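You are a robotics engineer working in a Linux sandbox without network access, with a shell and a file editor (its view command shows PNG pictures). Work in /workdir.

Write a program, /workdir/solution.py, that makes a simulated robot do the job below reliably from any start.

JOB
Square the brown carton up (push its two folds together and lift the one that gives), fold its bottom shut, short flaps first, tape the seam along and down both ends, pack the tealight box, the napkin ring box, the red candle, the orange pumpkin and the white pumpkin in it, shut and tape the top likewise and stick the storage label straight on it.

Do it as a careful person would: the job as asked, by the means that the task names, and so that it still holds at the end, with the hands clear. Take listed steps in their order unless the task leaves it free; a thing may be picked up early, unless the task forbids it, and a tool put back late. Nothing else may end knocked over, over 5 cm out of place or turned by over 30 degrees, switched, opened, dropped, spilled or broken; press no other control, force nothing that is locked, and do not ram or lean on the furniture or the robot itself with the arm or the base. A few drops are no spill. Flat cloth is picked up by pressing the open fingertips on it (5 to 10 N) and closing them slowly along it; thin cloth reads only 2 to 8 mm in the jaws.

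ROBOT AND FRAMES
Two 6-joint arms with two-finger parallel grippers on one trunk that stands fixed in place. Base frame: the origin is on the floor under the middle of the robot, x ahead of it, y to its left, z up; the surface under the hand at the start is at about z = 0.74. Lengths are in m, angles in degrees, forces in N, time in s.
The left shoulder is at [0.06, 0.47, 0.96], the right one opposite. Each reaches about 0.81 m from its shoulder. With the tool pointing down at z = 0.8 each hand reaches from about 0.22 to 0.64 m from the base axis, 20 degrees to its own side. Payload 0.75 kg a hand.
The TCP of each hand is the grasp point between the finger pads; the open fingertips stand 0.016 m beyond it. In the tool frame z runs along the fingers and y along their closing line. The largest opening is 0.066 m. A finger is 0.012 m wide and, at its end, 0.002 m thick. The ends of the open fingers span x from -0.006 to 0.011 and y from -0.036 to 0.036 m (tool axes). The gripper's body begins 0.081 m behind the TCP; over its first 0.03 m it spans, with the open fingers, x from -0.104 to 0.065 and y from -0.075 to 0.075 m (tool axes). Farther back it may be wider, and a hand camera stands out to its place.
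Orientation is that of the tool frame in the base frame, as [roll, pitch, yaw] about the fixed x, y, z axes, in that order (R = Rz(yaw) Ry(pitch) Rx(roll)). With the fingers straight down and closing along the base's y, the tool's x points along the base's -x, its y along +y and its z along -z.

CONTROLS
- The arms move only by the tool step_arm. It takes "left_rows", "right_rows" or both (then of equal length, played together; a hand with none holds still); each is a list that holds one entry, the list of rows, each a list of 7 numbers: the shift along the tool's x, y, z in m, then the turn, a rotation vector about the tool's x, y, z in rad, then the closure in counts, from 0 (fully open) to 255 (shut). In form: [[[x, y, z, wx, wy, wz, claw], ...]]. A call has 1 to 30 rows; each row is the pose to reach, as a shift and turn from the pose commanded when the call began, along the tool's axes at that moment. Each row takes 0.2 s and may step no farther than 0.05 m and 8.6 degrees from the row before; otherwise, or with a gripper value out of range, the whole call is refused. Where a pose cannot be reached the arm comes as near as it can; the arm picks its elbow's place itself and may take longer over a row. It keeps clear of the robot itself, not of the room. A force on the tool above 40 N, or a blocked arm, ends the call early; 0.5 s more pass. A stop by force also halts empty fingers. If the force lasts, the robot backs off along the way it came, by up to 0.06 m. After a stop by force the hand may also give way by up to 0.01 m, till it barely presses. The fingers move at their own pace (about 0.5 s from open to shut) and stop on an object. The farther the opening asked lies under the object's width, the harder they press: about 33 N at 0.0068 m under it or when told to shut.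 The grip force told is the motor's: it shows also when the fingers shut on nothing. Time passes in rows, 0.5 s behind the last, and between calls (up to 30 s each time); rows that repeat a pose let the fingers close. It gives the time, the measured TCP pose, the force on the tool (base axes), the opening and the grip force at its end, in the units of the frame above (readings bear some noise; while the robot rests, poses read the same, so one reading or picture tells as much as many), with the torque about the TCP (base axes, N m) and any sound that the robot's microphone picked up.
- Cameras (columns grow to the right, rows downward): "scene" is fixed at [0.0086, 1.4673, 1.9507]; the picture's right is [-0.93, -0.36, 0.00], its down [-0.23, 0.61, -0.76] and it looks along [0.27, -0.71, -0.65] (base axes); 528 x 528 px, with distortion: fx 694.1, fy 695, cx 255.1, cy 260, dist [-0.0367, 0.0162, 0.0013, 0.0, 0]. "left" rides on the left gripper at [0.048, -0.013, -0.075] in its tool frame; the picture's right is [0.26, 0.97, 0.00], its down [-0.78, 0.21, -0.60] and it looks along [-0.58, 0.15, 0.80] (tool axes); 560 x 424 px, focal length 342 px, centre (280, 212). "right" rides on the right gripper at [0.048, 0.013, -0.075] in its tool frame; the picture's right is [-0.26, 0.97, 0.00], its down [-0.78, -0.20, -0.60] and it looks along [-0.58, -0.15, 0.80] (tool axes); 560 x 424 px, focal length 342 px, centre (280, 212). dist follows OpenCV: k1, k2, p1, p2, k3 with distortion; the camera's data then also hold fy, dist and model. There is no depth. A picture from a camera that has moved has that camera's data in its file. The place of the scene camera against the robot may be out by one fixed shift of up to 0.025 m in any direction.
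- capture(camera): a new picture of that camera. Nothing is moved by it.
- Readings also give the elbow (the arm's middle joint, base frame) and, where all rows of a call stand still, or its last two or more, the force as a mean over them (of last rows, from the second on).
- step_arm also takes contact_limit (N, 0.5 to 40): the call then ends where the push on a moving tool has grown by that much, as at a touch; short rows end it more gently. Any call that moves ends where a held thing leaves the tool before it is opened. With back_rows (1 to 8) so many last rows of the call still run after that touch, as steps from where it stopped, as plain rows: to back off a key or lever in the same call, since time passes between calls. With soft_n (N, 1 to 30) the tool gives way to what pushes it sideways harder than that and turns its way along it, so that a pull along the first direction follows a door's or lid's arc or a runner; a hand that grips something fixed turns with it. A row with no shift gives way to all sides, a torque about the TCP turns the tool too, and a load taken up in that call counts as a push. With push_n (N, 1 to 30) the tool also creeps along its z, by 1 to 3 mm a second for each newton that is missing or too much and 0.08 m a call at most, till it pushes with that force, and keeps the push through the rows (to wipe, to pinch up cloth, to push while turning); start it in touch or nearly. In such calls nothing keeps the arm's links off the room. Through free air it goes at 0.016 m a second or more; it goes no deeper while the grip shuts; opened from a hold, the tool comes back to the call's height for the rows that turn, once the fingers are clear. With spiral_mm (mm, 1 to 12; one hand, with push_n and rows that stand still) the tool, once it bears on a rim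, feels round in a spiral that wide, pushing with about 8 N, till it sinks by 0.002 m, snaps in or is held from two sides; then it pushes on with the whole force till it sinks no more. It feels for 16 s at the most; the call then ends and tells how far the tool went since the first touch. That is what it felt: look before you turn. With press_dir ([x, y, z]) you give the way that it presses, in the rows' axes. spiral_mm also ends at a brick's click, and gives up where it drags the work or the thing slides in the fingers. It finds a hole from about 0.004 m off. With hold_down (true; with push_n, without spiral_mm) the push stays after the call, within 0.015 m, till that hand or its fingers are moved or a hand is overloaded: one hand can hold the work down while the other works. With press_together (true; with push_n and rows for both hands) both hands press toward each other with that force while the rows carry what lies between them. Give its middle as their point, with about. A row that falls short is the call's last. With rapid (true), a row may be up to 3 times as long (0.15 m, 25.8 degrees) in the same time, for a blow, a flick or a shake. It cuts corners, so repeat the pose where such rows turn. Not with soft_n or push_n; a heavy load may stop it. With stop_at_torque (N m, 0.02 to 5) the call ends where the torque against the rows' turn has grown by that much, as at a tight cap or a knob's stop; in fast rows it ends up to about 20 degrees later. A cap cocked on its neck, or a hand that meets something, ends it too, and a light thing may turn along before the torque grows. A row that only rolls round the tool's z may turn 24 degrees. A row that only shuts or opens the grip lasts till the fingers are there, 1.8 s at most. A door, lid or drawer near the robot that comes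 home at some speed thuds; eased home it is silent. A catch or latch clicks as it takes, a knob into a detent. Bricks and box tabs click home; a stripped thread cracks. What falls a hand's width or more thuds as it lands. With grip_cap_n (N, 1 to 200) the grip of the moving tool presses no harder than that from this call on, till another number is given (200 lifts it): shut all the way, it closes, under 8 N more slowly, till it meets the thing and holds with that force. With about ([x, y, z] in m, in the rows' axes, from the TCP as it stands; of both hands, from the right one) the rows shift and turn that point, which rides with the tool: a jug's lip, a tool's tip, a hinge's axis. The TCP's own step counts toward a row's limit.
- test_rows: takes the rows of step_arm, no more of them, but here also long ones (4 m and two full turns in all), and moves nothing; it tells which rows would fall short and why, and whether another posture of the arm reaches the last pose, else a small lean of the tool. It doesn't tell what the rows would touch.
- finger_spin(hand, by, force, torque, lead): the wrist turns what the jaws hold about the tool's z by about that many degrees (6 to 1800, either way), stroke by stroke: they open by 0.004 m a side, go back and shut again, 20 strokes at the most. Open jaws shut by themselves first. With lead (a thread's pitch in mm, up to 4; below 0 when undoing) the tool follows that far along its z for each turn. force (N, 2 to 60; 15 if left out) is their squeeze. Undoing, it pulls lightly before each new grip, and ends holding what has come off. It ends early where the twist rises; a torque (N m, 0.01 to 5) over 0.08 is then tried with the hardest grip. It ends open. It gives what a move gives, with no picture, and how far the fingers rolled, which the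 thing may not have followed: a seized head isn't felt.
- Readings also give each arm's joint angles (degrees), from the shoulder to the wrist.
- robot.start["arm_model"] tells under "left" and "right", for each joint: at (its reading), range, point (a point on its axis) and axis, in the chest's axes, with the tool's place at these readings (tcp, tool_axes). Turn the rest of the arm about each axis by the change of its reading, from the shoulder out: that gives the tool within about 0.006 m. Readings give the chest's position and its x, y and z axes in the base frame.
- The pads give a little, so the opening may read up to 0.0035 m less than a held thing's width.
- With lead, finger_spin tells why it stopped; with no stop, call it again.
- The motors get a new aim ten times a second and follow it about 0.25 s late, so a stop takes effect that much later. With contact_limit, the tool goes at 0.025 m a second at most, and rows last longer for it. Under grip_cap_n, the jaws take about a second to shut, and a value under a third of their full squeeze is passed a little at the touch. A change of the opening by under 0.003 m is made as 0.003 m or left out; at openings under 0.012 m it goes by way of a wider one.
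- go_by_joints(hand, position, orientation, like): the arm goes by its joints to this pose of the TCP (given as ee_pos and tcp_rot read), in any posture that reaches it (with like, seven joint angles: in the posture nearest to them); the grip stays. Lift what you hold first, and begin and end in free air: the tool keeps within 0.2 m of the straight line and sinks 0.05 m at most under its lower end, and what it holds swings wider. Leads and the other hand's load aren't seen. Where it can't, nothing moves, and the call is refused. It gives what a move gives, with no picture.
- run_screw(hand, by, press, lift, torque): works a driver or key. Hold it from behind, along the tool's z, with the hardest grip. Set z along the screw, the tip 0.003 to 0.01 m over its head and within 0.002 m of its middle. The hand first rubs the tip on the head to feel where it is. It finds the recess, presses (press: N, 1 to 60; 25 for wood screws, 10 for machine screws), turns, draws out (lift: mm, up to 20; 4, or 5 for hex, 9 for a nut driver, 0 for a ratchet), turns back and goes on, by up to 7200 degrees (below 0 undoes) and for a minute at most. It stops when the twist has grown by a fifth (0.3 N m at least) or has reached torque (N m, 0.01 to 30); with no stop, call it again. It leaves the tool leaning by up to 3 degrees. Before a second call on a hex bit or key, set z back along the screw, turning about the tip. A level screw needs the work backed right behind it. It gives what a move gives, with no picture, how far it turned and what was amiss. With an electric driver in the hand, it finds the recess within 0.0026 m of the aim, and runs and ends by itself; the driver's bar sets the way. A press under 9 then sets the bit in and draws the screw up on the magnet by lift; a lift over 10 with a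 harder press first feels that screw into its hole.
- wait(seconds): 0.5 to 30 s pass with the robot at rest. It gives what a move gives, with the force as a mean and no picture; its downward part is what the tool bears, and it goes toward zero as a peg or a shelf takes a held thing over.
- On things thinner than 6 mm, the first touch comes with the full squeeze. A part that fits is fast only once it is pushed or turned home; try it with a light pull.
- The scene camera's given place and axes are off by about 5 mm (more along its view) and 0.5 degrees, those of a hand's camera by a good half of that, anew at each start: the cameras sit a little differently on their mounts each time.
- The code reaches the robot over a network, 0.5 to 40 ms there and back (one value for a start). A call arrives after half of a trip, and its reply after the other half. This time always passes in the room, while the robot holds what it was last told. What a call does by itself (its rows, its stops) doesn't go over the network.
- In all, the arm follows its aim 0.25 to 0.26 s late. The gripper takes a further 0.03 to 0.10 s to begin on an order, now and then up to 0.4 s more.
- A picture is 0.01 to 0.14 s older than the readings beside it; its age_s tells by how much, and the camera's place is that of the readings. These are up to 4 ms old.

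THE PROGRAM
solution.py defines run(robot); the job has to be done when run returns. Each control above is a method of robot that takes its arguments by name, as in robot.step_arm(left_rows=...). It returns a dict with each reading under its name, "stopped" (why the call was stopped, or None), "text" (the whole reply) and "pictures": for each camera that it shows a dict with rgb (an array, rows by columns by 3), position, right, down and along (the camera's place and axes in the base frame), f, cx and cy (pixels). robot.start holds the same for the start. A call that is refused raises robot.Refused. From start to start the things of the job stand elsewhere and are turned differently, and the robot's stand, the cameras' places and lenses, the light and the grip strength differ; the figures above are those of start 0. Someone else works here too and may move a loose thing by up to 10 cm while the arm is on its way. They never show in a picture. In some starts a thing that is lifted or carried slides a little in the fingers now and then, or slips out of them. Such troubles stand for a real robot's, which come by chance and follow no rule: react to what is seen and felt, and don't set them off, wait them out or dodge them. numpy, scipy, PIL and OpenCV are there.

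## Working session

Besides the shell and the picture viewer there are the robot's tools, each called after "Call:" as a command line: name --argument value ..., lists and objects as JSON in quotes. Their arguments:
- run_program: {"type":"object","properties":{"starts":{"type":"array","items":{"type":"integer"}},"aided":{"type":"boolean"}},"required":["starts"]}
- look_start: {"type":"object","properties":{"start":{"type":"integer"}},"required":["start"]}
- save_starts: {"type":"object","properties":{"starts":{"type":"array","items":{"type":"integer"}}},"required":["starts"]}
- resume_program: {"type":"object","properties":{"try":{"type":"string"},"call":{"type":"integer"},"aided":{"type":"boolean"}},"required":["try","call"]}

Start 0 reads:
time: 0.0
left_ee_pos: [0.2978, 0.4342, 1.0717]
left_tcp_rot: [179.8, -0.7, 180.0]
left_force: [0.6, -0.5, 0.8]
left_moment: [0.01, 0.0, -0.02]
left_width: 0.0659
left_finger_force: 0.0
left_joint angles: [8.6, -21.9, 0.0, 109.8, 0.0, 92.8, 8.6]
left_elbow: [0.0042, 0.4779, 1.261]
right_ee_pos: [0.2864, 0.0272, 0.9523]
right_tcp_rot: [-179.0, -0.5, -179.8]
right_force: [-1.0, -0.2, 0.5]
right_moment: [0.02, -0.04, 0.0]
right_width: 0.0659
right_finger_force: 0.0
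right_joint angles: [65.5, 43.8, 0.0, 43.0, 0.1, 94.3, 65.2]
right_elbow: [0.1639, -0.242, 1.135]
chest position: [-0.0, -0.0001, 0.96]
chest axes: [[1.0, 0.0004, 0.0], [-0.0004, 1.0, 0.0], [0.0, 0.0, 1.0]]
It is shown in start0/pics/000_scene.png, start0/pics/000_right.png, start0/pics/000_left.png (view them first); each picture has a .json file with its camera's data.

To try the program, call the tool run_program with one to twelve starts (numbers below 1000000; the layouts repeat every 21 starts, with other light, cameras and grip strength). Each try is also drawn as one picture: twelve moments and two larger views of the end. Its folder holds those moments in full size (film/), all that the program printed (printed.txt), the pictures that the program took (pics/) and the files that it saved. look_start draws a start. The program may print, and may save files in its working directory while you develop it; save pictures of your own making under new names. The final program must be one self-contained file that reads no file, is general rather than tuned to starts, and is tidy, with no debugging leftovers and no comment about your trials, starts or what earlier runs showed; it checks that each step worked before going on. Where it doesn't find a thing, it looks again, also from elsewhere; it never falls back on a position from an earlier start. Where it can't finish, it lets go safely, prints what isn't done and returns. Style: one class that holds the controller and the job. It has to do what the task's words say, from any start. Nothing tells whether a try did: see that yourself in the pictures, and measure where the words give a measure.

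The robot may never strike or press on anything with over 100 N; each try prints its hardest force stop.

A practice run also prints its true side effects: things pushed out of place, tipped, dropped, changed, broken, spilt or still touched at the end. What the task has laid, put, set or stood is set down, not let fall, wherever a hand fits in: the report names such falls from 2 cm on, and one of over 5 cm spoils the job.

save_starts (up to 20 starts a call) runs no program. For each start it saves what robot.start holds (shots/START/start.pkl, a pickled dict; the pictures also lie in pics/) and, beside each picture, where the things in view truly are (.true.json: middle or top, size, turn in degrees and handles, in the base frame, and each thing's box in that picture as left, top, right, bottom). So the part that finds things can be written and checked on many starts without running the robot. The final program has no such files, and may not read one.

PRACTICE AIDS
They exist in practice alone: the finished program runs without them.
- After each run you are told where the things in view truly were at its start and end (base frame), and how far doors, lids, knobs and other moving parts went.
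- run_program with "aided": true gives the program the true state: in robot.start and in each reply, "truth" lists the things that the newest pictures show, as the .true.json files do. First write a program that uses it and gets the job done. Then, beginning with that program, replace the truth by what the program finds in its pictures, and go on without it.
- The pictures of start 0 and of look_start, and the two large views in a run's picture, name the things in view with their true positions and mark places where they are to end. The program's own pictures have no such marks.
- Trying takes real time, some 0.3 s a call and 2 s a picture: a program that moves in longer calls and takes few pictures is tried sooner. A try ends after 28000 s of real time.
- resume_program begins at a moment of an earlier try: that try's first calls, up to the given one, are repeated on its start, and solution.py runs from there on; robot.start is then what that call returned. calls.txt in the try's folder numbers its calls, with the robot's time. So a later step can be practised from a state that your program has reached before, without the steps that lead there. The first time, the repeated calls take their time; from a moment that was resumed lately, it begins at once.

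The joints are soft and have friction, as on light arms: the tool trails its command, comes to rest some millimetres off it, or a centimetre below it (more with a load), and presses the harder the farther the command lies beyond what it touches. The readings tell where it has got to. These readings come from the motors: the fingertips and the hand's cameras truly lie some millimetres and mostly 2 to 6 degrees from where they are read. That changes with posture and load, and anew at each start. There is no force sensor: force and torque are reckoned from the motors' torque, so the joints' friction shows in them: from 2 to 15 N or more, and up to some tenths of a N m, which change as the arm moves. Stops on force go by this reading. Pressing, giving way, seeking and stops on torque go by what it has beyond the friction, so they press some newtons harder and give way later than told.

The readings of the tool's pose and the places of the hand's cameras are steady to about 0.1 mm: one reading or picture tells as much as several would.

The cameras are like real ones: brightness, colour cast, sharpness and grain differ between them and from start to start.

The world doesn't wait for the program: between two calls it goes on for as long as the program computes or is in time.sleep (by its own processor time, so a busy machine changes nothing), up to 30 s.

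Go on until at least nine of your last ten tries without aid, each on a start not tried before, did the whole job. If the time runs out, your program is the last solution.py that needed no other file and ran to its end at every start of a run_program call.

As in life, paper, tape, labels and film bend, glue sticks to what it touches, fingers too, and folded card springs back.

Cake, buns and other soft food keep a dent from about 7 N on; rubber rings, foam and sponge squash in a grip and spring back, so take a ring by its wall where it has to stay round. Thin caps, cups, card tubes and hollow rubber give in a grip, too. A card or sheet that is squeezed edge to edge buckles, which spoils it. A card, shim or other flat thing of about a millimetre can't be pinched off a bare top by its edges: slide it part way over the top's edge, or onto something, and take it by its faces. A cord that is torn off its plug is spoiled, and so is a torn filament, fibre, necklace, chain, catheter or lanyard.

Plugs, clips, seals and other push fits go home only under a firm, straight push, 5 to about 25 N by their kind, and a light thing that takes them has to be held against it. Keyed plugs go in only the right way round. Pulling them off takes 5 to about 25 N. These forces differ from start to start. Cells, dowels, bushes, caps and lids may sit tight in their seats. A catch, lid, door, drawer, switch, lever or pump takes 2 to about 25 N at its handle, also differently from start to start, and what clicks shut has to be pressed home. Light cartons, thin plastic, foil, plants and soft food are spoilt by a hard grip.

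```bash
cd /workdir; ls -laR . | head -50; cat start0/pics/*.json; nproc; free -g; python3 -c "import sys; print(sys.version)"; pip list 2>/dev/null
```

```text
.:
total 16
drwxr-xr-x  4 agent agent 4096 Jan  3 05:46 .
drwxr-xr-x 22 root  root  4096 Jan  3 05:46 ..
drwxr-xr-x  2 agent agent 4096 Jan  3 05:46 pics
drwxr-xr-x  3 agent agent 4096 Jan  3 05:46 start0

./pics:
total 8
drwxr-xr-x 2 agent agent 4096 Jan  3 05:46 .
drwxr-xr-x 4 agent agent 4096 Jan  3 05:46 ..

./start0:
total 12
drwxr-xr-x 3 agent agent 4096 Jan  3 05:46 .
drwxr-xr-x 4 agent agent 4096 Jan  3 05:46 ..
drwxr-xr-x 2 agent agent 4096 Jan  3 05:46 pics

./start0/pics:
total 944
drwxr-xr-x 2 agent agent   4096 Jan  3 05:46 .
drwxr-xr-x 3 agent agent   4096 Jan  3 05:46 ..
-rw-r--r-- 1 agent agent    198 Jan  1  1970 000_left.json
-rw-r--r-- 1 agent agent 293546 Jan  1  1970 000_left.png
-rw-r--r-- 1 agent agent    199 Jan  1  1970 000_right.json
-rw-r--r-- 1 agent agent 281737 Jan  1  1970 000_right.png
-rw-r--r-- 1 agent agent    272 Jan  1  1970 000_scene.json
-rw-r--r-- 1 agent agent 367697 Jan  1  1970 000_scene.png
{"position": [0.2505, 0.4204, 1.1475], "right": [-0.2568, 0.9664, 0.0055], "down": [0.7828, 0.2047, 0.5877], "along": [0.5669, 0.1552, -0.8091], "f": 341.8, "cx": 280.0, "cy": 212.0, "age_s": 0.037}{"position": [0.2392, 0.0421, 1.0264], "right": [0.2515, 0.9676, -0.0197], "down": [0.7815, -0.1911, 0.594], "along": [0.5709, -0.1648, -0.8042], "f": 341.8, "cx": 280.0, "cy": 212.0, "age_s": 0.029}{"position": [0.0086, 1.4673, 1.9507], "right": [-0.9337, -0.3581, 0.0], "down": [-0.2326, 0.6064, -0.7604], "along": [0.2723, -0.71, -0.6494], "f": 694.1, "cx": 255.1, "cy": 260.0, "fy": 695.0, "dist": [-0.0367, 0.0162, 0.0013, 0.0, 0], "model": "radial", "age_s": 0.028}2
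               total        used        free      shared  buff/cache   available
Mem:               3           0           3           0           0           3
Swap:              0           0           0
3.13.15 (main, Aug  5 2026, 12:25:43) [GCC 15.3.0]
```

View /workdir/start0/pics/000_scene.png

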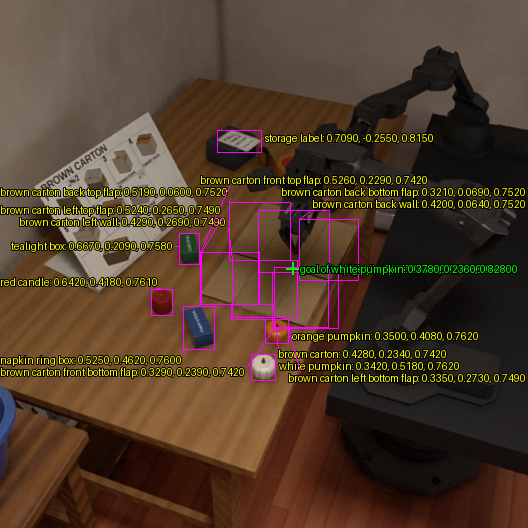

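View /workdir/start0/pics/000_right.png

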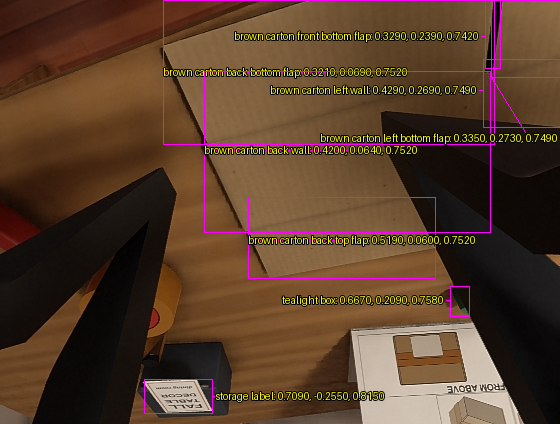

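View /workdir/start0/pics/000_left.png

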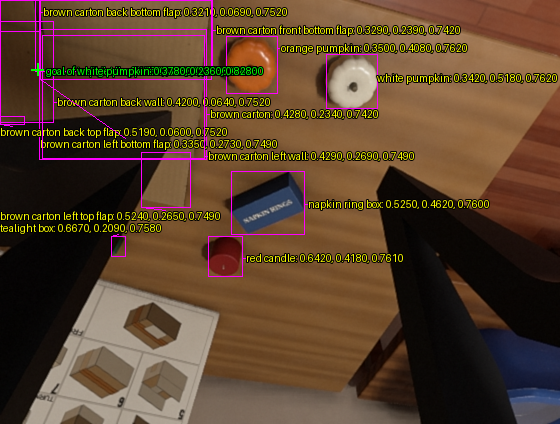

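Call:
save_starts --starts '[0,1,2,3,4,5,6,7,8,9,10,11,12,13,14,15,16,17,18,19]'

```text
shots/0: start.pkl, pics/000_scene.true.json, pics/000_right.true.json, pics/000_left.true.json
shots/1: start.pkl, pics/000_scene.true.json, pics/000_right.true.json, pics/000_left.true.json
shots/2: start.pkl, pics/000_scene.true.json, pics/000_right.true.json, pics/000_left.true.json
shots/3: start.pkl, pics/000_scene.true.json, pics/000_right.true.json, pics/000_left.true.json
shots/4: start.pkl, pics/000_scene.true.json, pics/000_right.true.json, pics/000_left.true.json
shots/5: start.pkl, pics/000_scene.true.json, pics/000_right.true.json, pics/000_left.true.json
shots/6: start.pkl, pics/000_scene.true.json, pics/000_right.true.json, pics/000_left.true.json
shots/7: start.pkl, pics/000_scene.true.json, pics/000_right.true.json, pics/000_left.true.json
shots/8: start.pkl, pics/000_scene.true.json, pics/000_right.true.json, pics/000_left.true.json
shots/9: start.pkl, pics/000_scene.true.json, pics/000_right.true.json, pics/000_left.true.json
shots/10: start.pkl, pics/000_scene.true.json, pics/000_right.true.json, pics/000_left.true.json
shots/11: start.pkl, pics/000_scene.true.json, pics/000_right.true.json, pics/000_left.true.json
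shots/12: start.pkl, pics/000_scene.true.json, pics/000_right.true.json, pics/000_left.true.json
shots/13: start.pkl, pics/000_scene.true.json, pics/000_right.true.json, pics/000_left.true.json
shots/14: start.pkl, pics/000_scene.true.json, pics/000_right.true.json, pics/000_left.true.json
shots/15: start.pkl, pics/000_scene.true.json, pics/000_right.true.json, pics/000_left.true.json
shots/16: start.pkl, pics/000_scene.true.json, pics/000_right.true.json, pics/000_left.true.json
shots/17: start.pkl, pics/000_scene.true.json, pics/000_right.true.json, pics/000_left.true.json
shots/18: start.pkl, pics/000_scene.true.json, pics/000_right.true.json, pics/000_left.true.json
shots/19: start.pkl, pics/000_scene.true.json, pics/000_right.true.json, pics/000_left.true.json
```

```bash
cd /workdir; ls -R . | head -80; python3 -c "import numpy, scipy, cv2, PIL; print(numpy.__version__, scipy.__version__, cv2.__version__, PIL.__version__)"; python3 -m pip list 2>/dev/null
```

```text
.:
pics
shots
start0

./pics:

./shots:
0
1
10
11
12
13
14
15
16
17
18
19
2
3
4
5
6
7
8
9

./shots/0:
pics
start.pkl

./shots/0/pics:
000_left.json
000_left.png
000_left.true.json
000_right.json
000_right.png
000_right.true.json
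000_scene.json
000_scene.png
000_scene.true.json

./shots/1:
pics
start.pkl

./shots/1/pics:
000_left.json
000_left.png
000_left.true.json
000_right.json
000_right.png
000_right.true.json
000_scene.json
000_scene.png
000_scene.true.json

./shots/10:
pics
start.pkl

./shots/10/pics:
000_left.json
000_left.png
000_left.true.json
000_right.json
000_right.png
000_right.true.json
000_scene.json
000_scene.png
000_scene.true.json

./shots/11:
pics
start.pkl

./shots/11/pics:
000_left.json
2.3.5 1.16.1 4.12.0 12.3.0
```

```bash
cd /workdir; cat shots/0/pics/000_scene.true.json; echo; python3 -c "
import pickle
s=pickle.load(open('shots/0/start.pkl','rb'))
for k,v in s.items():
    if k!='pictures': print(k, ':', v)
print(s['pictures'].keys())
for k,v in s['pictures']['scene'].items():
    if k!='rgb': print(k,v)
"
python3 -c "
from PIL import Image
a=Image.open('shots/0/pics/000_scene.png'); a.resize((1584,1584),Image.LANCZOS).save('/tmp/a.png')
"
```

```text
{"time_s": 0.0, "things": [{"name": "brown carton", "centre": [0.428, 0.234, 0.742], "size": [0.24, 0.111, 0.004], "yaw": -93.0, "tilt": 0, "foot_top_z": [0.74, 0.743], "box": [231, 304, 274, 319]}, {"name": "tealight box", "centre": [0.667, 0.209, 0.758], "size": [0.082, 0.042, 0.036], "yaw": 122.0, "tilt": 0, "foot_top_z": [0.74, 0.776], "box": [179, 233, 199, 264]}, {"name": "brown carton inside", "top": [0.378, 0.236, 0.828], "size": [0.228, 0.158], "yaw": -93.0}, {"name": "napkin ring box", "centre": [0.525, 0.462, 0.76], "size": [0.09, 0.045, 0.04], "yaw": 131.0, "tilt": 0, "foot_top_z": [0.74, 0.78], "box": [183, 306, 214, 349]}, {"name": "red candle", "centre": [0.642, 0.418, 0.761], "size": [0.048, 0.048, 0.042], "yaw": 70.0, "tilt": 0, "foot_top_z": [0.74, 0.782], "box": [151, 289, 172, 315]}, {"name": "orange pumpkin",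 "centre": [0.35, 0.408, 0.762], "size": [0.054, 0.054, 0.045], "yaw": -89.0, "tilt": 0, "foot_top_z": [0.74, 0.785], "box": [265, 319, 288, 343]}, {"name": "white pumpkin", "centre": [0.342, 0.518, 0.762], "size": [0.054, 0.054, 0.045], "yaw": -148.0, "tilt": 0, "foot_top_z": [0.74, 0.785], "box": [251, 354, 275, 380]}, {"name": "storage label", "centre": [0.709, -0.255, 0.815], "size": [0.076, 0.114, 0.0], "yaw": -104.0, "tilt": 0, "foot_top_z": [0.814, 0.816], "box": [217, 130, 261, 152]}, {"name": "brown carton back bottom flap", "centre": [0.321, 0.069, 0.752], "handles": [[0.285, 0.032, 0.752]], "moves": "turns", "axis": [-0.05, -1.0, 0.0], "pivot": [0.364, 0.067, 0.752], "now": 0.0, "shut_open": [90.0, 0.0], "box": [299, 219, 358, 280]}, {"name": "brown carton back wall", "centre": [0.42, 0.064, 0.752], "moves": "turns", "axis": [-1.0, 0.05, 0.0], "pivot": [0.414, -0.056, 0.75], "now": 178.0, "shut_open": [90.0, 0.0], "box": [258, 210, 329, 272]}, {"name": "brown carton front bottom flap", "centre": [0.329, 0.239, 0.742], "handles": [[0.296, 0.279, 0.742]], "moves": "turns", "axis": [0.05, 1.0, 0.0], "pivot": [0.372, 0.237, 0.742], "now": 0.0, "shut_open": [90.0, 0.0], "box": [274, 267, 338, 328]}, {"name": "brown carton back top flap", "centre": [0.519, 0.06, 0.752], "handles": [[0.553, 0.058, 0.752]], "moves": "turns", "axis": [0.05, 1.0, 0.0], "pivot": [0.475, 0.062, 0.752], "now": 0.0, "shut_open": [90.0, 0.0], "box": [229, 202, 290, 260]}, {"name": "brown carton left bottom flap", "centre": [0.335, 0.273, 0.749], "handles": [[0.299, 0.248, 0.75]], "moves": "turns", "axis": [-0.05, -1.0, 0.03], "pivot": [0.378, 0.271, 0.749], "now": 0.0, "shut_open": [90.0, 0.0], "box": [272, 272, 328, 327]}, {"name": "brown carton left wall", "centre": [0.429, 0.269, 0.749],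 "moves": "turns", "axis": [-1.0, 0.05, 0.0], "pivot": [0.425, 0.184, 0.75], "now": 2.0, "shut_open": [90.0, 0.0], "box": [232, 260, 297, 317]}, {"name": "brown carton front top flap", "centre": [0.526, 0.229, 0.742], "handles": [[0.561, 0.228, 0.742]], "moves": "turns", "axis": [-0.05, -1.0, 0.0], "pivot": [0.483, 0.231, 0.742], "now": 0.0, "shut_open": [90.0, 0.0], "box": [200, 252, 258, 304]}, {"name": "brown carton left top flap", "centre": [0.524, 0.265, 0.749], "handles": [[0.559, 0.263, 0.749]], "moves": "turns", "axis": [0.05, 1.0, -0.03], "pivot": [0.481, 0.267, 0.749], "now": 0.0, "shut_open": [90.0, 0.0], "box": [201, 252, 259, 304]}]}
stopped : None
text : time: 0.0
left_ee_pos: [0.2978, 0.4342, 1.0717]
left_tcp_rot: [179.8, -0.7, 180.0]
left_force: [0.6, -0.5, 0.8]
left_moment: [0.01, 0.0, -0.02]
left_width: 0.0659
left_finger_force: 0.0
left_joint angles: [8.6, -21.9, 0.0, 109.8, 0.0, 92.8, 8.6]
left_elbow: [0.0042, 0.4779, 1.261]
right_ee_pos: [0.2864, 0.0272, 0.9523]
right_tcp_rot: [-179.0, -0.5, -179.8]
right_force: [-1.0, -0.2, 0.5]
right_moment: [0.02, -0.04, 0.0]
right_width: 0.0659
right_finger_force: 0.0
right_joint angles: [65.5, 43.8, 0.0, 43.0, 0.1, 94.3, 65.2]
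right_elbow: [0.1639, -0.242, 1.135]
chest position: [-0.0, -0.0001, 0.96]
chest axes: [[1.0, 0.0004, 0.0], [-0.0004, 1.0, 0.0], [0.0, 0.0, 1.0]]
time : 0.0
left_ee_pos : [0.2978, 0.4342, 1.0717]
left_tcp_rot : [179.8, -0.7, 180.0]
left_force : [0.6, -0.5, 0.8]
left_moment : [0.01, 0.0, -0.02]
left_width : 0.0659
left_finger_force : 0.0
left_joint angles : [8.6, -21.9, 0.0, 109.8, 0.0, 92.8, 8.6]
left_elbow : [0.0042, 0.4779, 1.261]
right_ee_pos : [0.2864, 0.0272, 0.9523]
right_tcp_rot : [-179.0, -0.5, -179.8]
right_force : [-1.0, -0.2, 0.5]
right_moment : [0.02, -0.04, 0.0]
right_width : 0.0659
right_finger_force : 0.0
right_joint angles : [65.5, 43.8, 0.0, 43.0, 0.1, 94.3, 65.2]
right_elbow : [0.1639, -0.242, 1.135]
chest position : [-0.0, -0.0001, 0.96]
chest axes : [[1.0, 0.0004, 0.0], [-0.0004, 1.0, 0.0], [0.0, 0.0, 1.0]]
arm_model : {'left': {'at': [8.63, -21.87, 0.0, 109.81, -0.04, 92.85, 8.59], 'range': [[-175.0, 175.0], [-104.0, 70.0], [0.0, 0.0], [2.0, 178.0], [-175.0, 175.0], [-105.0, 126.0], [-175.0, 175.0]], 'point': [[0.06, 0.47, -0.0481], [0.06, 0.47, 0.0], [0.06, 0.47, 0.0], [0.0041, 0.4785, 0.3006], [0.2017, 0.4485, 0.3078], [0.3005, 0.4335, 0.3114], [0.2991, 0.4338, 0.2066]], 'axis': [[0.0, 0.0, -1.0], [0.15, 0.9887, 0.0], [0.0, 0.0, 0.0], [0.15, 0.9887, 0.0], [-0.9881, 0.1499, -0.036], [0.1499, 0.9887, 0.0007], [0.0135, -0.0027, 0.9999]], 'slides': [False, False, False, False, False, False, False], 'tcp': [0.2979, 0.4341, 0.1117], 'tool_axes': [[-0.9999, -0.0002, 0.0127], [-0.0002, 1.0, 0.0027], [-0.0127, 0.0027, -0.9999]]}, 'right': {'at': [65.48, 43.82, 0.0, 43.0, 0.05, 94.33, 65.24], 'range': [[-175.0, 175.0], [-104.0, 70.0], [0.0, 0.0], [2.0, 178.0], [-175.0, 175.0], [-105.0, 126.0], [-175.0, 175.0]], 'point': [[0.06, -0.47, -0.048], [0.06, -0.47,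 0.0], [0.06, -0.47, 0.0], [0.164, -0.2419, 0.1752], [0.2469, -0.0602, 0.1864], [0.2883, 0.0306, 0.1919], [0.2873, 0.0287, 0.0872]], 'axis': [[0.0, 0.0, 1.0], [-0.9099, 0.4149, 0.0], [0.0, 0.0, 0.0], [-0.9099, 0.4149, 0.0], [0.4143, 0.9084, 0.0556], [-0.9099, 0.4149, 0.0009], [-0.0091, -0.0179, -0.9998]], 'slides': [False, False, False, False, False, False, False], 'tcp': [0.2866, 0.027, -0.0078], 'tool_axes': [[-1.0, -0.0034, 0.0084], [-0.0036, 0.9998, -0.0178], [-0.0083, -0.0179, -0.9998]]}}
dict_keys(['scene', 'right', 'left'])
position [0.0086 1.4673 1.9507]
right [-0.9337 -0.3581  0.    ]
down [-0.2326  0.6064 -0.7604]
along [ 0.2723 -0.71   -0.6494]
f 694.1
cx 255.1
cy 260.0
fy 695.0
dist [-0.0367  0.0162  0.0013  0.      0.    ]
model radial
age_s 0.028
```

View /tmp/a.png

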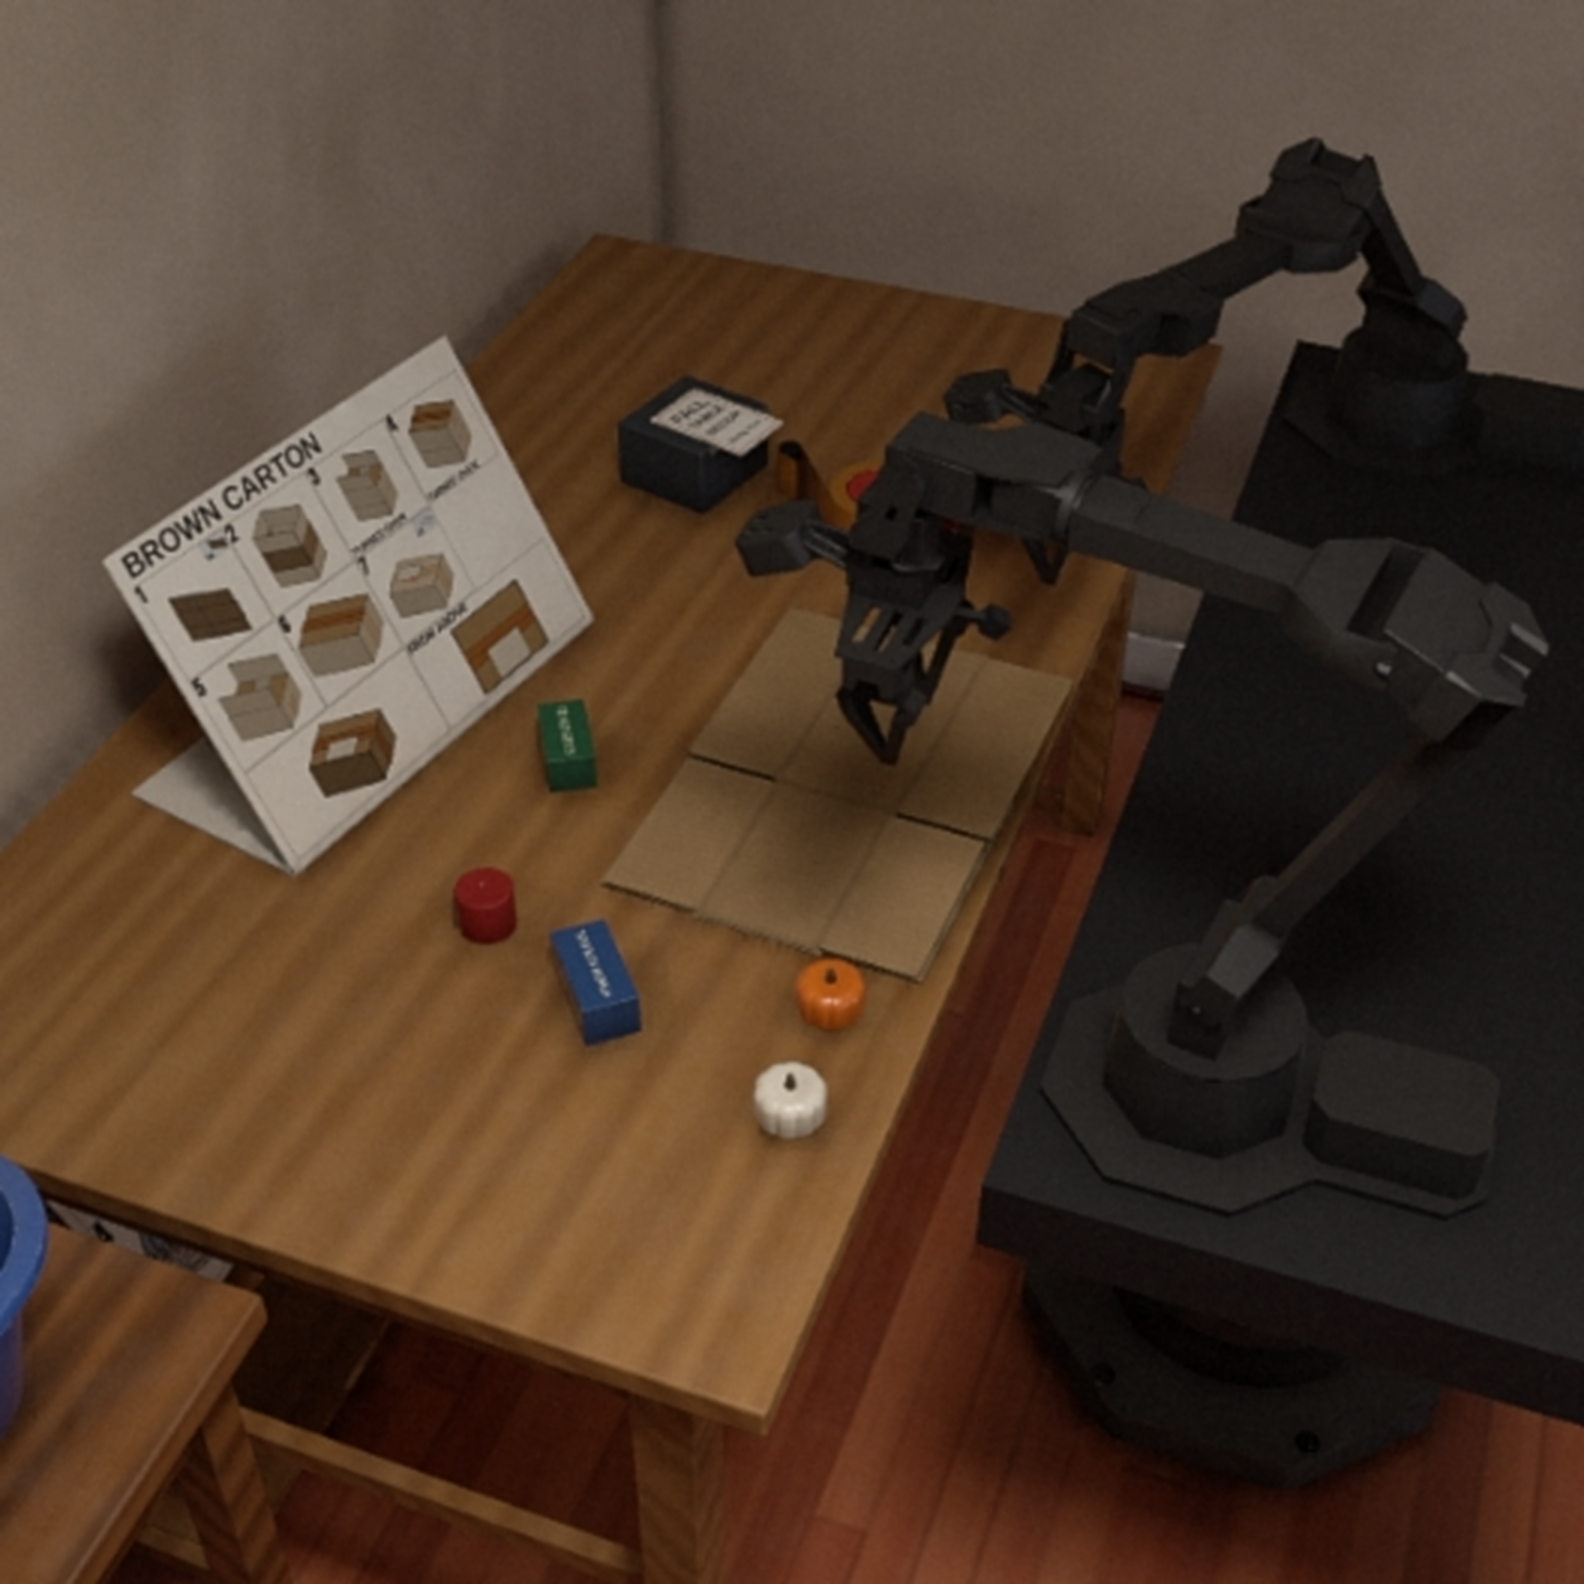

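```bash
cd /workdir; cat > /tmp/m.py <<'E'
from PIL import Image
W=Image.new('RGB',(528*4,528*3))
for i in range(12):
    W.paste(Image.open(f'shots/{i}/pics/000_scene.png'),((i%4)*528,(i//4)*528))
W.save('/tmp/a.png')
E
python3 /tmp/m.py
python3 -c "
import json,pickle
for i in range(20):
    t={}
    for c in ['scene','left','right']:
        for x in json.load(open(f'shots/{i}/pics/000_{c}.true.json'))['things']: t[x['name']]=x
    s=pickle.load(open(f'shots/{i}/start.pkl','rb'))
    print(i, s['left_ee_pos'], s['right_ee_pos'], s['pictures']['scene']['position'], s['chest position'])
    for n,x in t.items():
        if 'size' in x: print('   ',n,x.get('centre',x.get('top')),x['size'],x['yaw'])
    print('   ',[n[13:] for n in t if 'size' not in t[n]])
"
```

```text
0 [0.2978, 0.4342, 1.0717] [0.2864, 0.0272, 0.9523] [0.0086 1.4673 1.9507] [-0.0, -0.0001, 0.96]
    brown carton [0.428, 0.234, 0.742] [0.24, 0.111, 0.004] -93.0
    tealight box [0.667, 0.209, 0.758] [0.082, 0.042, 0.036] 122.0
    brown carton inside [0.378, 0.236, 0.828] [0.228, 0.158] -93.0
    napkin ring box [0.525, 0.462, 0.76] [0.09, 0.045, 0.04] 131.0
    red candle [0.642, 0.418, 0.761] [0.048, 0.048, 0.042] 70.0
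    orange pumpkin [0.35, 0.408, 0.762] [0.054, 0.054, 0.045] -89.0
    white pumpkin [0.342, 0.518, 0.762] [0.054, 0.054, 0.045] -148.0
    storage label [0.709, -0.255, 0.815] [0.076, 0.114, 0.0] -104.0
    ['back bottom flap', 'back wall', 'front bottom flap', 'back top flap', 'left bottom flap', 'left wall', 'front top flap', 'left top flap']
1 [0.4035, 0.3567, 1.0312] [0.3508, -0.0066, 0.9524] [0.177  1.0754 1.6878] [0.0001, -0.0001, 0.96]
    brown carton [0.45, 0.085, 0.742] [0.24, 0.111, 0.004] -90.0
    tealight box [0.555, 0.48, 0.758] [0.082, 0.042, 0.036] -160.0
    brown carton inside [0.4, 0.085, 0.828] [0.228, 0.158] -90.0
    napkin ring box [0.46, 0.36, 0.76] [0.09, 0.045, 0.04] 80.0
    red candle [0.641, 0.157, 0.761] [0.048, 0.048, 0.042] 159.0
    orange pumpkin [0.371, 0.466, 0.762] [0.054, 0.054, 0.045] -78.0
    white pumpkin [0.514, 0.253, 0.762] [0.054, 0.054, 0.045] 175.0
    storage label [0.675, -0.34, 0.815] [0.076, 0.114, 0.0] -90.0
    ['back bottom flap', 'front bottom flap', 'back wall', 'left bottom flap', 'left wall', 'back top flap', 'front top flap', 'left top flap']
2 [0.319, 0.1508, 1.0527] [0.3444, -0.074, 0.993] [0.2193 0.7813 1.3826] [0.0001, 0.0, 0.96]
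    brown carton [0.5, -0.015, 0.742] [0.24, 0.111, 0.004] -90.0
    tealight box [0.458, 0.287, 0.758] [0.082, 0.042, 0.036] 24.0
    brown carton inside [0.45, -0.015, 0.828] [0.228, 0.158] -90.0
    napkin ring box [0.707, 0.177, 0.76] [0.09, 0.045, 0.04] -99.0
    red candle [0.455, 0.159, 0.761] [0.048, 0.048, 0.042] -153.0
    orange pumpkin [0.454, 0.38, 0.762] [0.054, 0.054, 0.045] 103.0
    white pumpkin [0.367, 0.191, 0.762] [0.054, 0.054, 0.045] 41.0
    storage label [0.725, -0.44, 0.815] [0.076, 0.114, 0.0] -90.0
    ['front bottom flap', 'left bottom flap', 'back bottom flap', 'left wall', 'back wall', 'left top flap', 'front top flap', 'back top flap']
3 [0.4025, 0.2058, 1.0048] [0.3356, -0.106, 1.0017] [ 0.2995 -0.882   1.4823] [-0.0, -0.0001, 0.9599]
    brown carton [0.466, -0.001, 0.742] [0.24, 0.111, 0.004] -89.0
    tealight box [0.663, 0.127, 0.758] [0.082, 0.042, 0.036] 75.0
    brown carton inside [0.417, -0.002, 0.828] [0.228, 0.158] -89.0
    napkin ring box [0.313, 0.28, 0.76] [0.09, 0.045, 0.04] -95.0
    red candle [0.636, 0.271, 0.761] [0.048, 0.048, 0.042] -51.0
    orange pumpkin [0.439, 0.178, 0.762] [0.054, 0.054, 0.045] 4.0
    white pumpkin [0.523, 0.253, 0.762] [0.054, 0.054, 0.045] 107.0
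    storage label [0.777, -0.422, 0.815] [0.076, 0.114, 0.0] -63.0
    ['back bottom flap', 'right bottom flap', 'front bottom flap', 'back wall', 'left bottom flap', 'right wall', 'left wall', 'left top flap']
4 [0.4202, 0.2962, 1.0507] [0.3432, -0.0776, 1.0232] [-0.0632  1.401   1.8808] [-0.0001, -0.0001, 0.96]
    brown carton [0.326, 0.064, 0.742] [0.24, 0.111, 0.004] -86.0
    tealight box [0.476, 0.435, 0.758] [0.082, 0.042, 0.036] 132.0
    brown carton inside [0.277, 0.06, 0.828] [0.228, 0.158] -86.0
    napkin ring box [0.307, 0.352, 0.76] [0.09, 0.045, 0.04] 16.0
    red candle [0.655, 0.123, 0.761] [0.048, 0.048, 0.042] 97.0
    orange pumpkin [0.438, 0.31, 0.762] [0.054, 0.054, 0.045] 76.0
    white pumpkin [0.571, 0.2, 0.762] [0.054, 0.054, 0.045] 41.0
    storage label [0.646, -0.39, 0.815] [0.076, 0.114, 0.0] -91.0
    ['back wall', 'back top flap', 'back bottom flap', 'left wall', 'front top flap', 'front bottom flap', 'left top flap', 'left bottom flap']
5 [0.3815, 0.2564, 0.9926] [0.3354, -0.107, 1.0086] [ 0.2799 -0.7777  1.4916] [-0.0001, 0.0001, 0.96]
    brown carton [0.45, -0.015, 0.742] [0.24, 0.111, 0.004] -90.0
    tealight box [0.5, 0.196, 0.758] [0.082, 0.042, 0.036] 86.0
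    brown carton inside [0.4, -0.015, 0.828] [0.228, 0.158] -90.0
    napkin ring box [0.525, 0.389, 0.76] [0.09, 0.045, 0.04] -142.0
    red candle [0.638, 0.074, 0.761] [0.048, 0.048, 0.042] 150.0
    orange pumpkin [0.412, 0.186, 0.762] [0.054, 0.054, 0.045] -51.0
    white pumpkin [0.377, 0.388, 0.762] [0.054, 0.054, 0.045] 151.0
    storage label [0.675, -0.44, 0.815] [0.076, 0.114, 0.0] -90.0
    ['back bottom flap', 'front bottom flap', 'right bottom flap', 'left bottom flap', 'back wall', 'left wall', 'right wall', 'back top flap']
6 [0.4353, 0.3499, 1.0657] [0.2863, -0.0331, 1.0822] [ 0.183  -0.6927  1.4541] [-0.0001, -0.0001, 0.9599]
    brown carton [0.419, 0.028, 0.742] [0.24, 0.111, 0.004] -88.0
    tealight box [0.494, 0.504, 0.758] [0.082, 0.042, 0.036] -179.0
    brown carton inside [0.369, 0.026, 0.828] [0.228, 0.158] -88.0
    napkin ring box [0.692, 0.147, 0.76] [0.09, 0.045, 0.04] -78.0
    red candle [0.472, 0.336, 0.761] [0.048, 0.048, 0.042] -9.0
    orange pumpkin [0.325, 0.465, 0.762] [0.054, 0.054, 0.045] -76.0
    white pumpkin [0.338, 0.261, 0.762] [0.054, 0.054, 0.045] 51.0
    storage label [0.675, -0.34, 0.815] [0.076, 0.114, 0.0] -90.0
    ['front bottom flap', 'left bottom flap', 'back bottom flap', 'left wall', 'right bottom flap', 'back wall', 'right wall', 'left top flap']
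7 [0.4066, 0.2541, 0.9894] [0.2675, -0.1074, 1.0676] [0.5004 0.6019 1.709 ] [0.0, -0.0001, 0.96]
    brown carton [0.5, -0.038, 0.742] [0.24, 0.111, 0.004] -82.0
    tealight box [0.554, 0.301, 0.758] [0.082, 0.042, 0.036] -136.0
    brown carton inside [0.451, -0.045, 0.828] [0.228, 0.158] -82.0
    napkin ring box [0.495, 0.424, 0.76] [0.09, 0.045, 0.04] 149.0
    red candle [0.499, 0.146, 0.761] [0.048, 0.048, 0.042] 87.0
    orange pumpkin [0.358, 0.21, 0.762] [0.054, 0.054, 0.045] -171.0
    white pumpkin [0.374, 0.292, 0.762] [0.054, 0.054, 0.045] -177.0
    storage label [0.689, -0.444, 0.815] [0.076, 0.114, 0.0] -126.0
    ['front bottom flap', 'left bottom flap', 'left wall', 'back bottom flap', 'left top flap', 'back wall', 'front top flap']
8 [0.3848, 0.2431, 1.0344] [0.2797, -0.0715, 1.0487] [ 0.2335 -1.0177  1.8182] [0.0001, -0.0001, 0.9601]
    brown carton [0.499, -0.054, 0.742] [0.24, 0.111, 0.004] -92.0
    tealight box [0.321, 0.159, 0.758] [0.082, 0.042, 0.036] -178.0
    brown carton inside [0.449, -0.052, 0.828] [0.228, 0.158] -92.0
    napkin ring box [0.411, 0.26, 0.76] [0.09, 0.045, 0.04] -88.0
    red candle [0.46, 0.365, 0.761] [0.048, 0.048, 0.042] -110.0
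    orange pumpkin [0.515, 0.259, 0.762] [0.054, 0.054, 0.045] 2.0
    white pumpkin [0.437, 0.158, 0.762] [0.054, 0.054, 0.045] -142.0
    storage label [0.682, -0.48, 0.815] [0.076, 0.114, 0.0] -76.0
    ['front bottom flap', 'left bottom flap', 'back bottom flap', 'right bottom flap', 'left wall', 'back wall', 'left top flap', 'front top flap']
9 [0.348, 0.2309, 1.0405] [0.3395, -0.0935, 1.0268] [0.3385 0.5337 1.7179] [-0.0002, -0.0, 0.9599]
    brown carton [0.483, 0.013, 0.742] [0.24, 0.111, 0.004] -107.0
    tealight box [0.65, 0.206, 0.758] [0.082, 0.042, 0.036] -112.0
    brown carton inside [0.436, 0.028, 0.828] [0.228, 0.158] -107.0
    napkin ring box [0.55, 0.242, 0.76] [0.09, 0.045, 0.04] 53.0
    red candle [0.406, 0.246, 0.761] [0.048, 0.048, 0.042] -6.0
    orange pumpkin [0.355, 0.376, 0.762] [0.054, 0.054, 0.045] -130.0
    white pumpkin [0.32, 0.218, 0.762] [0.054, 0.054, 0.045] 137.0
    storage label [0.669, -0.451, 0.815] [0.076, 0.114, 0.0] -117.0
    ['back bottom flap', 'back wall', 'front bottom flap', 'left bottom flap', 'back top flap', 'left wall', 'front top flap', 'left top flap']
10 [0.3718, 0.2756, 1.0808] [0.2848, -0.0433, 1.0365] [ 0.4443 -0.7848  1.5118] [0.0001, 0.0, 0.96]
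    brown carton [0.403, 0.0, 0.742] [0.24, 0.111, 0.004] -77.0
    tealight box [0.553, 0.243, 0.758] [0.082, 0.042, 0.036] -178.0
    brown carton inside [0.355, -0.011, 0.828] [0.228, 0.158] -77.0
    napkin ring box [0.443, 0.307, 0.76] [0.09, 0.045, 0.04] -58.0
    red candle [0.569, 0.336, 0.761] [0.048, 0.048, 0.042] 131.0
    orange pumpkin [0.606, 0.121, 0.762] [0.054, 0.054, 0.045] -97.0
    white pumpkin [0.291, 0.288, 0.762] [0.054, 0.054, 0.045] 126.0
    storage label [0.71, -0.353, 0.815] [0.076, 0.114, 0.0] -64.0
    ['left bottom flap', 'front bottom flap', 'left wall', 'back bottom flap', 'back wall', 'right bottom flap', 'left top flap', 'right wall']
11 [0.3466, 0.2325, 1.0774] [0.3462, -0.0649, 1.0124] [0.2638 0.7675 1.3718] [-0.0, -0.0, 0.9598]
    brown carton [0.408, 0.002, 0.742] [0.24, 0.111, 0.004] -84.0
    tealight box [0.656, 0.138, 0.758] [0.082, 0.042, 0.036] 88.0
    brown carton inside [0.359, -0.003, 0.828] [0.228, 0.158] -84.0
    napkin ring box [0.544, 0.237, 0.76] [0.09, 0.045, 0.04] 60.0
    red candle [0.441, 0.315, 0.761] [0.048, 0.048, 0.042] -170.0
    orange pumpkin [0.374, 0.185, 0.762] [0.054, 0.054, 0.045] -168.0
    white pumpkin [0.324, 0.282, 0.762] [0.054, 0.054, 0.045] 1.0
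    storage label [0.658, -0.342, 0.815] [0.076, 0.114, 0.0] -89.0
    ['front bottom flap', 'left bottom flap', 'back bottom flap', 'left wall', 'back wall', 'front top flap', 'left top flap', 'back top flap']
12 [0.3164, 0.1572, 1.0562] [0.3338, -0.1128, 0.9777] [-0.5694  1.0085  1.8977] [0.0001, -0.0001, 0.9599]
    brown carton [0.382, -0.047, 0.742] [0.24, 0.111, 0.004] -89.0
    tealight box [0.538, 0.394, 0.758] [0.082, 0.042, 0.036] -141.0
    brown carton inside [0.332, -0.048, 0.828] [0.228, 0.158] -89.0
    napkin ring box [0.443, 0.178, 0.76] [0.09, 0.045, 0.04] 45.0
    red candle [0.516, 0.282, 0.761] [0.048, 0.048, 0.042] -59.0
    orange pumpkin [0.676, 0.152, 0.762] [0.054, 0.054, 0.045] -144.0
    white pumpkin [0.359, 0.427, 0.762] [0.054, 0.054, 0.045] 52.0
    storage label [0.692, -0.413, 0.815] [0.076, 0.114, 0.0] -81.0
    ['front bottom flap', 'back bottom flap', 'back wall', 'left bottom flap', 'left wall', 'front top flap', 'left top flap', 'back top flap']
13 [0.3908, 0.3589, 0.9843] [0.3525, 0.0157, 0.9528] [0.0233 1.1218 1.7193] [-0.0001, -0.0002, 0.9601]
    brown carton [0.391, 0.14, 0.742] [0.24, 0.111, 0.004] -94.0
    tealight box [0.391, 0.502, 0.758] [0.082, 0.042, 0.036] -53.0
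    brown carton inside [0.342, 0.143, 0.828] [0.228, 0.158] -94.0
    napkin ring box [0.628, 0.128, 0.76] [0.09, 0.045, 0.04] 115.0
    red candle [0.603, 0.229, 0.761] [0.048, 0.048, 0.042] -4.0
    orange pumpkin [0.509, 0.358, 0.762] [0.054, 0.054, 0.045] 2.0
    white pumpkin [0.293, 0.501, 0.762] [0.054, 0.054, 0.045] -118.0
    storage label [0.649, -0.373, 0.815] [0.076, 0.114, 0.0] -125.0
    ['back wall', 'back bottom flap', 'back top flap', 'front bottom flap', 'left wall', 'left bottom flap', 'front top flap', 'left top flap']
14 [0.4364, 0.3371, 0.9911] [0.3504, -0.0292, 0.9529] [0.0031 0.334  1.6409] [-0.0, -0.0001, 0.96]
    brown carton [0.402, 0.058, 0.742] [0.24, 0.111, 0.004] -82.0
    tealight box [0.469, 0.409, 0.758] [0.082, 0.042, 0.036] -164.0
    brown carton inside [0.353, 0.052, 0.828] [0.228, 0.158] -82.0
    napkin ring box [0.606, 0.21, 0.76] [0.09, 0.045, 0.04] 94.0
    red candle [0.72, 0.197, 0.761] [0.048, 0.048, 0.042] 51.0
    orange pumpkin [0.444, 0.285, 0.762] [0.054, 0.054, 0.045] 29.0
    white pumpkin [0.631, 0.329, 0.762] [0.054, 0.054, 0.045] 18.0
    storage label [0.667, -0.313, 0.815] [0.076, 0.114, 0.0] -110.0
    ['back bottom flap', 'front bottom flap', 'back wall', 'left bottom flap', 'left wall', 'back top flap', 'front top flap', 'left top flap']
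15 [0.3797, 0.3106, 0.9975] [0.352, -0.0055, 0.9527] [0.0728 0.4584 1.6985] [-0.0, -0.0, 0.96]
    brown carton [0.45, 0.085, 0.742] [0.24, 0.111, 0.004] -90.0
    tealight box [0.649, 0.204, 0.758] [0.082, 0.042, 0.036] -11.0
    brown carton inside [0.4, 0.085, 0.828] [0.228, 0.158] -90.0
    napkin ring box [0.511, 0.484, 0.76] [0.09, 0.045, 0.04] -28.0
    red candle [0.639, 0.375, 0.761] [0.048, 0.048, 0.042] 73.0
    orange pumpkin [0.489, 0.307, 0.762] [0.054, 0.054, 0.045] -167.0
    white pumpkin [0.638, 0.295, 0.762] [0.054, 0.054, 0.045] 14.0
    storage label [0.675, -0.34, 0.815] [0.076, 0.114, 0.0] -90.0
    ['back bottom flap', 'front bottom flap', 'left bottom flap', 'back wall', 'left wall', 'back top flap', 'front top flap', 'left top flap']
16 [0.3466, 0.3651, 1.0069] [0.2883, -0.002, 1.04] [-0.105  -0.3967  1.9459] [-0.0002, -0.0003, 0.96]
    tealight box [0.561, -0.016, 0.758] [0.082, 0.042, 0.036] -138.0
    brown carton inside [0.285, 0.22, 0.828] [0.228, 0.158] -90.0
    napkin ring box [0.564, 0.511, 0.76] [0.09, 0.045, 0.04] 162.0
    red candle [0.63, 0.305, 0.761] [0.048, 0.048, 0.042] 127.0
    orange pumpkin [0.373, 0.469, 0.762] [0.054, 0.054, 0.045] -108.0
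    white pumpkin [0.544, 0.411, 0.762] [0.054, 0.054, 0.045] 179.0
    storage label [0.665, -0.176, 0.815] [0.076, 0.114, 0.0] -82.0
    ['left wall', 'left top flap', 'left bottom flap', 'back wall', 'back bottom flap', 'right bottom flap', 'front top flap', 'front bottom flap', 'back top flap']
17 [0.4226, 0.3525, 1.0225] [0.352, -0.0049, 0.9525] [0.0236 0.7501 1.9687] [0.0, -0.0002, 0.9601]
    brown carton [0.414, 0.062, 0.742] [0.24, 0.111, 0.004] -96.0
    tealight box [0.466, 0.255, 0.758] [0.082, 0.042, 0.036] 103.0
    brown carton inside [0.365, 0.068, 0.828] [0.228, 0.158] -96.0
    napkin ring box [0.37, 0.392, 0.76] [0.09, 0.045, 0.04] -96.0
    red candle [0.509, 0.5, 0.761] [0.048, 0.048, 0.042] 37.0
    orange pumpkin [0.675, 0.176, 0.762] [0.054, 0.054, 0.045] -17.0
    white pumpkin [0.611, 0.39, 0.762] [0.054, 0.054, 0.045] -118.0
    storage label [0.668, -0.324, 0.815] [0.076, 0.114, 0.0] -88.0
    ['back bottom flap', 'front bottom flap', 'back wall', 'left bottom flap', 'left wall', 'back top flap', 'front top flap', 'left top flap']
18 [0.415, 0.2739, 0.9991] [0.3344, -0.1114, 1.0369] [ 0.1114 -0.7064  1.4832] [0.0001, -0.0001, 0.96]
    brown carton [0.398, -0.046, 0.742] [0.24, 0.111, 0.004] -104.0
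    tealight box [0.357, 0.177, 0.758] [0.082, 0.042, 0.036] 37.0
    brown carton inside [0.35, -0.035, 0.828] [0.228, 0.158] -104.0
    napkin ring box [0.453, 0.341, 0.76] [0.09, 0.045, 0.04] -84.0
    red candle [0.476, 0.24, 0.761] [0.048, 0.048, 0.042] -172.0
    orange pumpkin [0.558, 0.248, 0.762] [0.054, 0.054, 0.045] -95.0
    white pumpkin [0.376, 0.355, 0.762] [0.054, 0.054, 0.045] -83.0
    storage label [0.667, -0.372, 0.815] [0.076, 0.114, 0.0] -96.0
    ['back wall', 'back bottom flap', 'front bottom flap', 'left wall', 'left bottom flap', 'right wall', 'right bottom flap', 'back top flap']
19 [0.35, 0.3035, 1.0304] [0.3524, 0.0189, 0.9525] [0.3742 0.9289 1.4671] [0.0, 0.0001, 0.96]
    brown carton [0.424, 0.069, 0.742] [0.24, 0.111, 0.004] -87.0
    tealight box [0.639, 0.381, 0.758] [0.082, 0.042, 0.036] 123.0
    brown carton inside [0.374, 0.066, 0.828] [0.228, 0.158] -87.0
    napkin ring box [0.513, 0.346, 0.76] [0.09, 0.045, 0.04] 27.0
    red candle [0.371, 0.531, 0.761] [0.048, 0.048, 0.042] 119.0
    orange pumpkin [0.372, 0.278, 0.762] [0.054, 0.054, 0.045] 177.0
    white pumpkin [0.349, 0.398, 0.762] [0.054, 0.054, 0.045] -99.0
    storage label [0.674, -0.357, 0.815] [0.076, 0.114, 0.0] -110.0
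    ['front bottom flap', 'left bottom flap', 'left wall', 'back bottom flap', 'back wall', 'front top flap', 'left top flap', 'back top flap']
```

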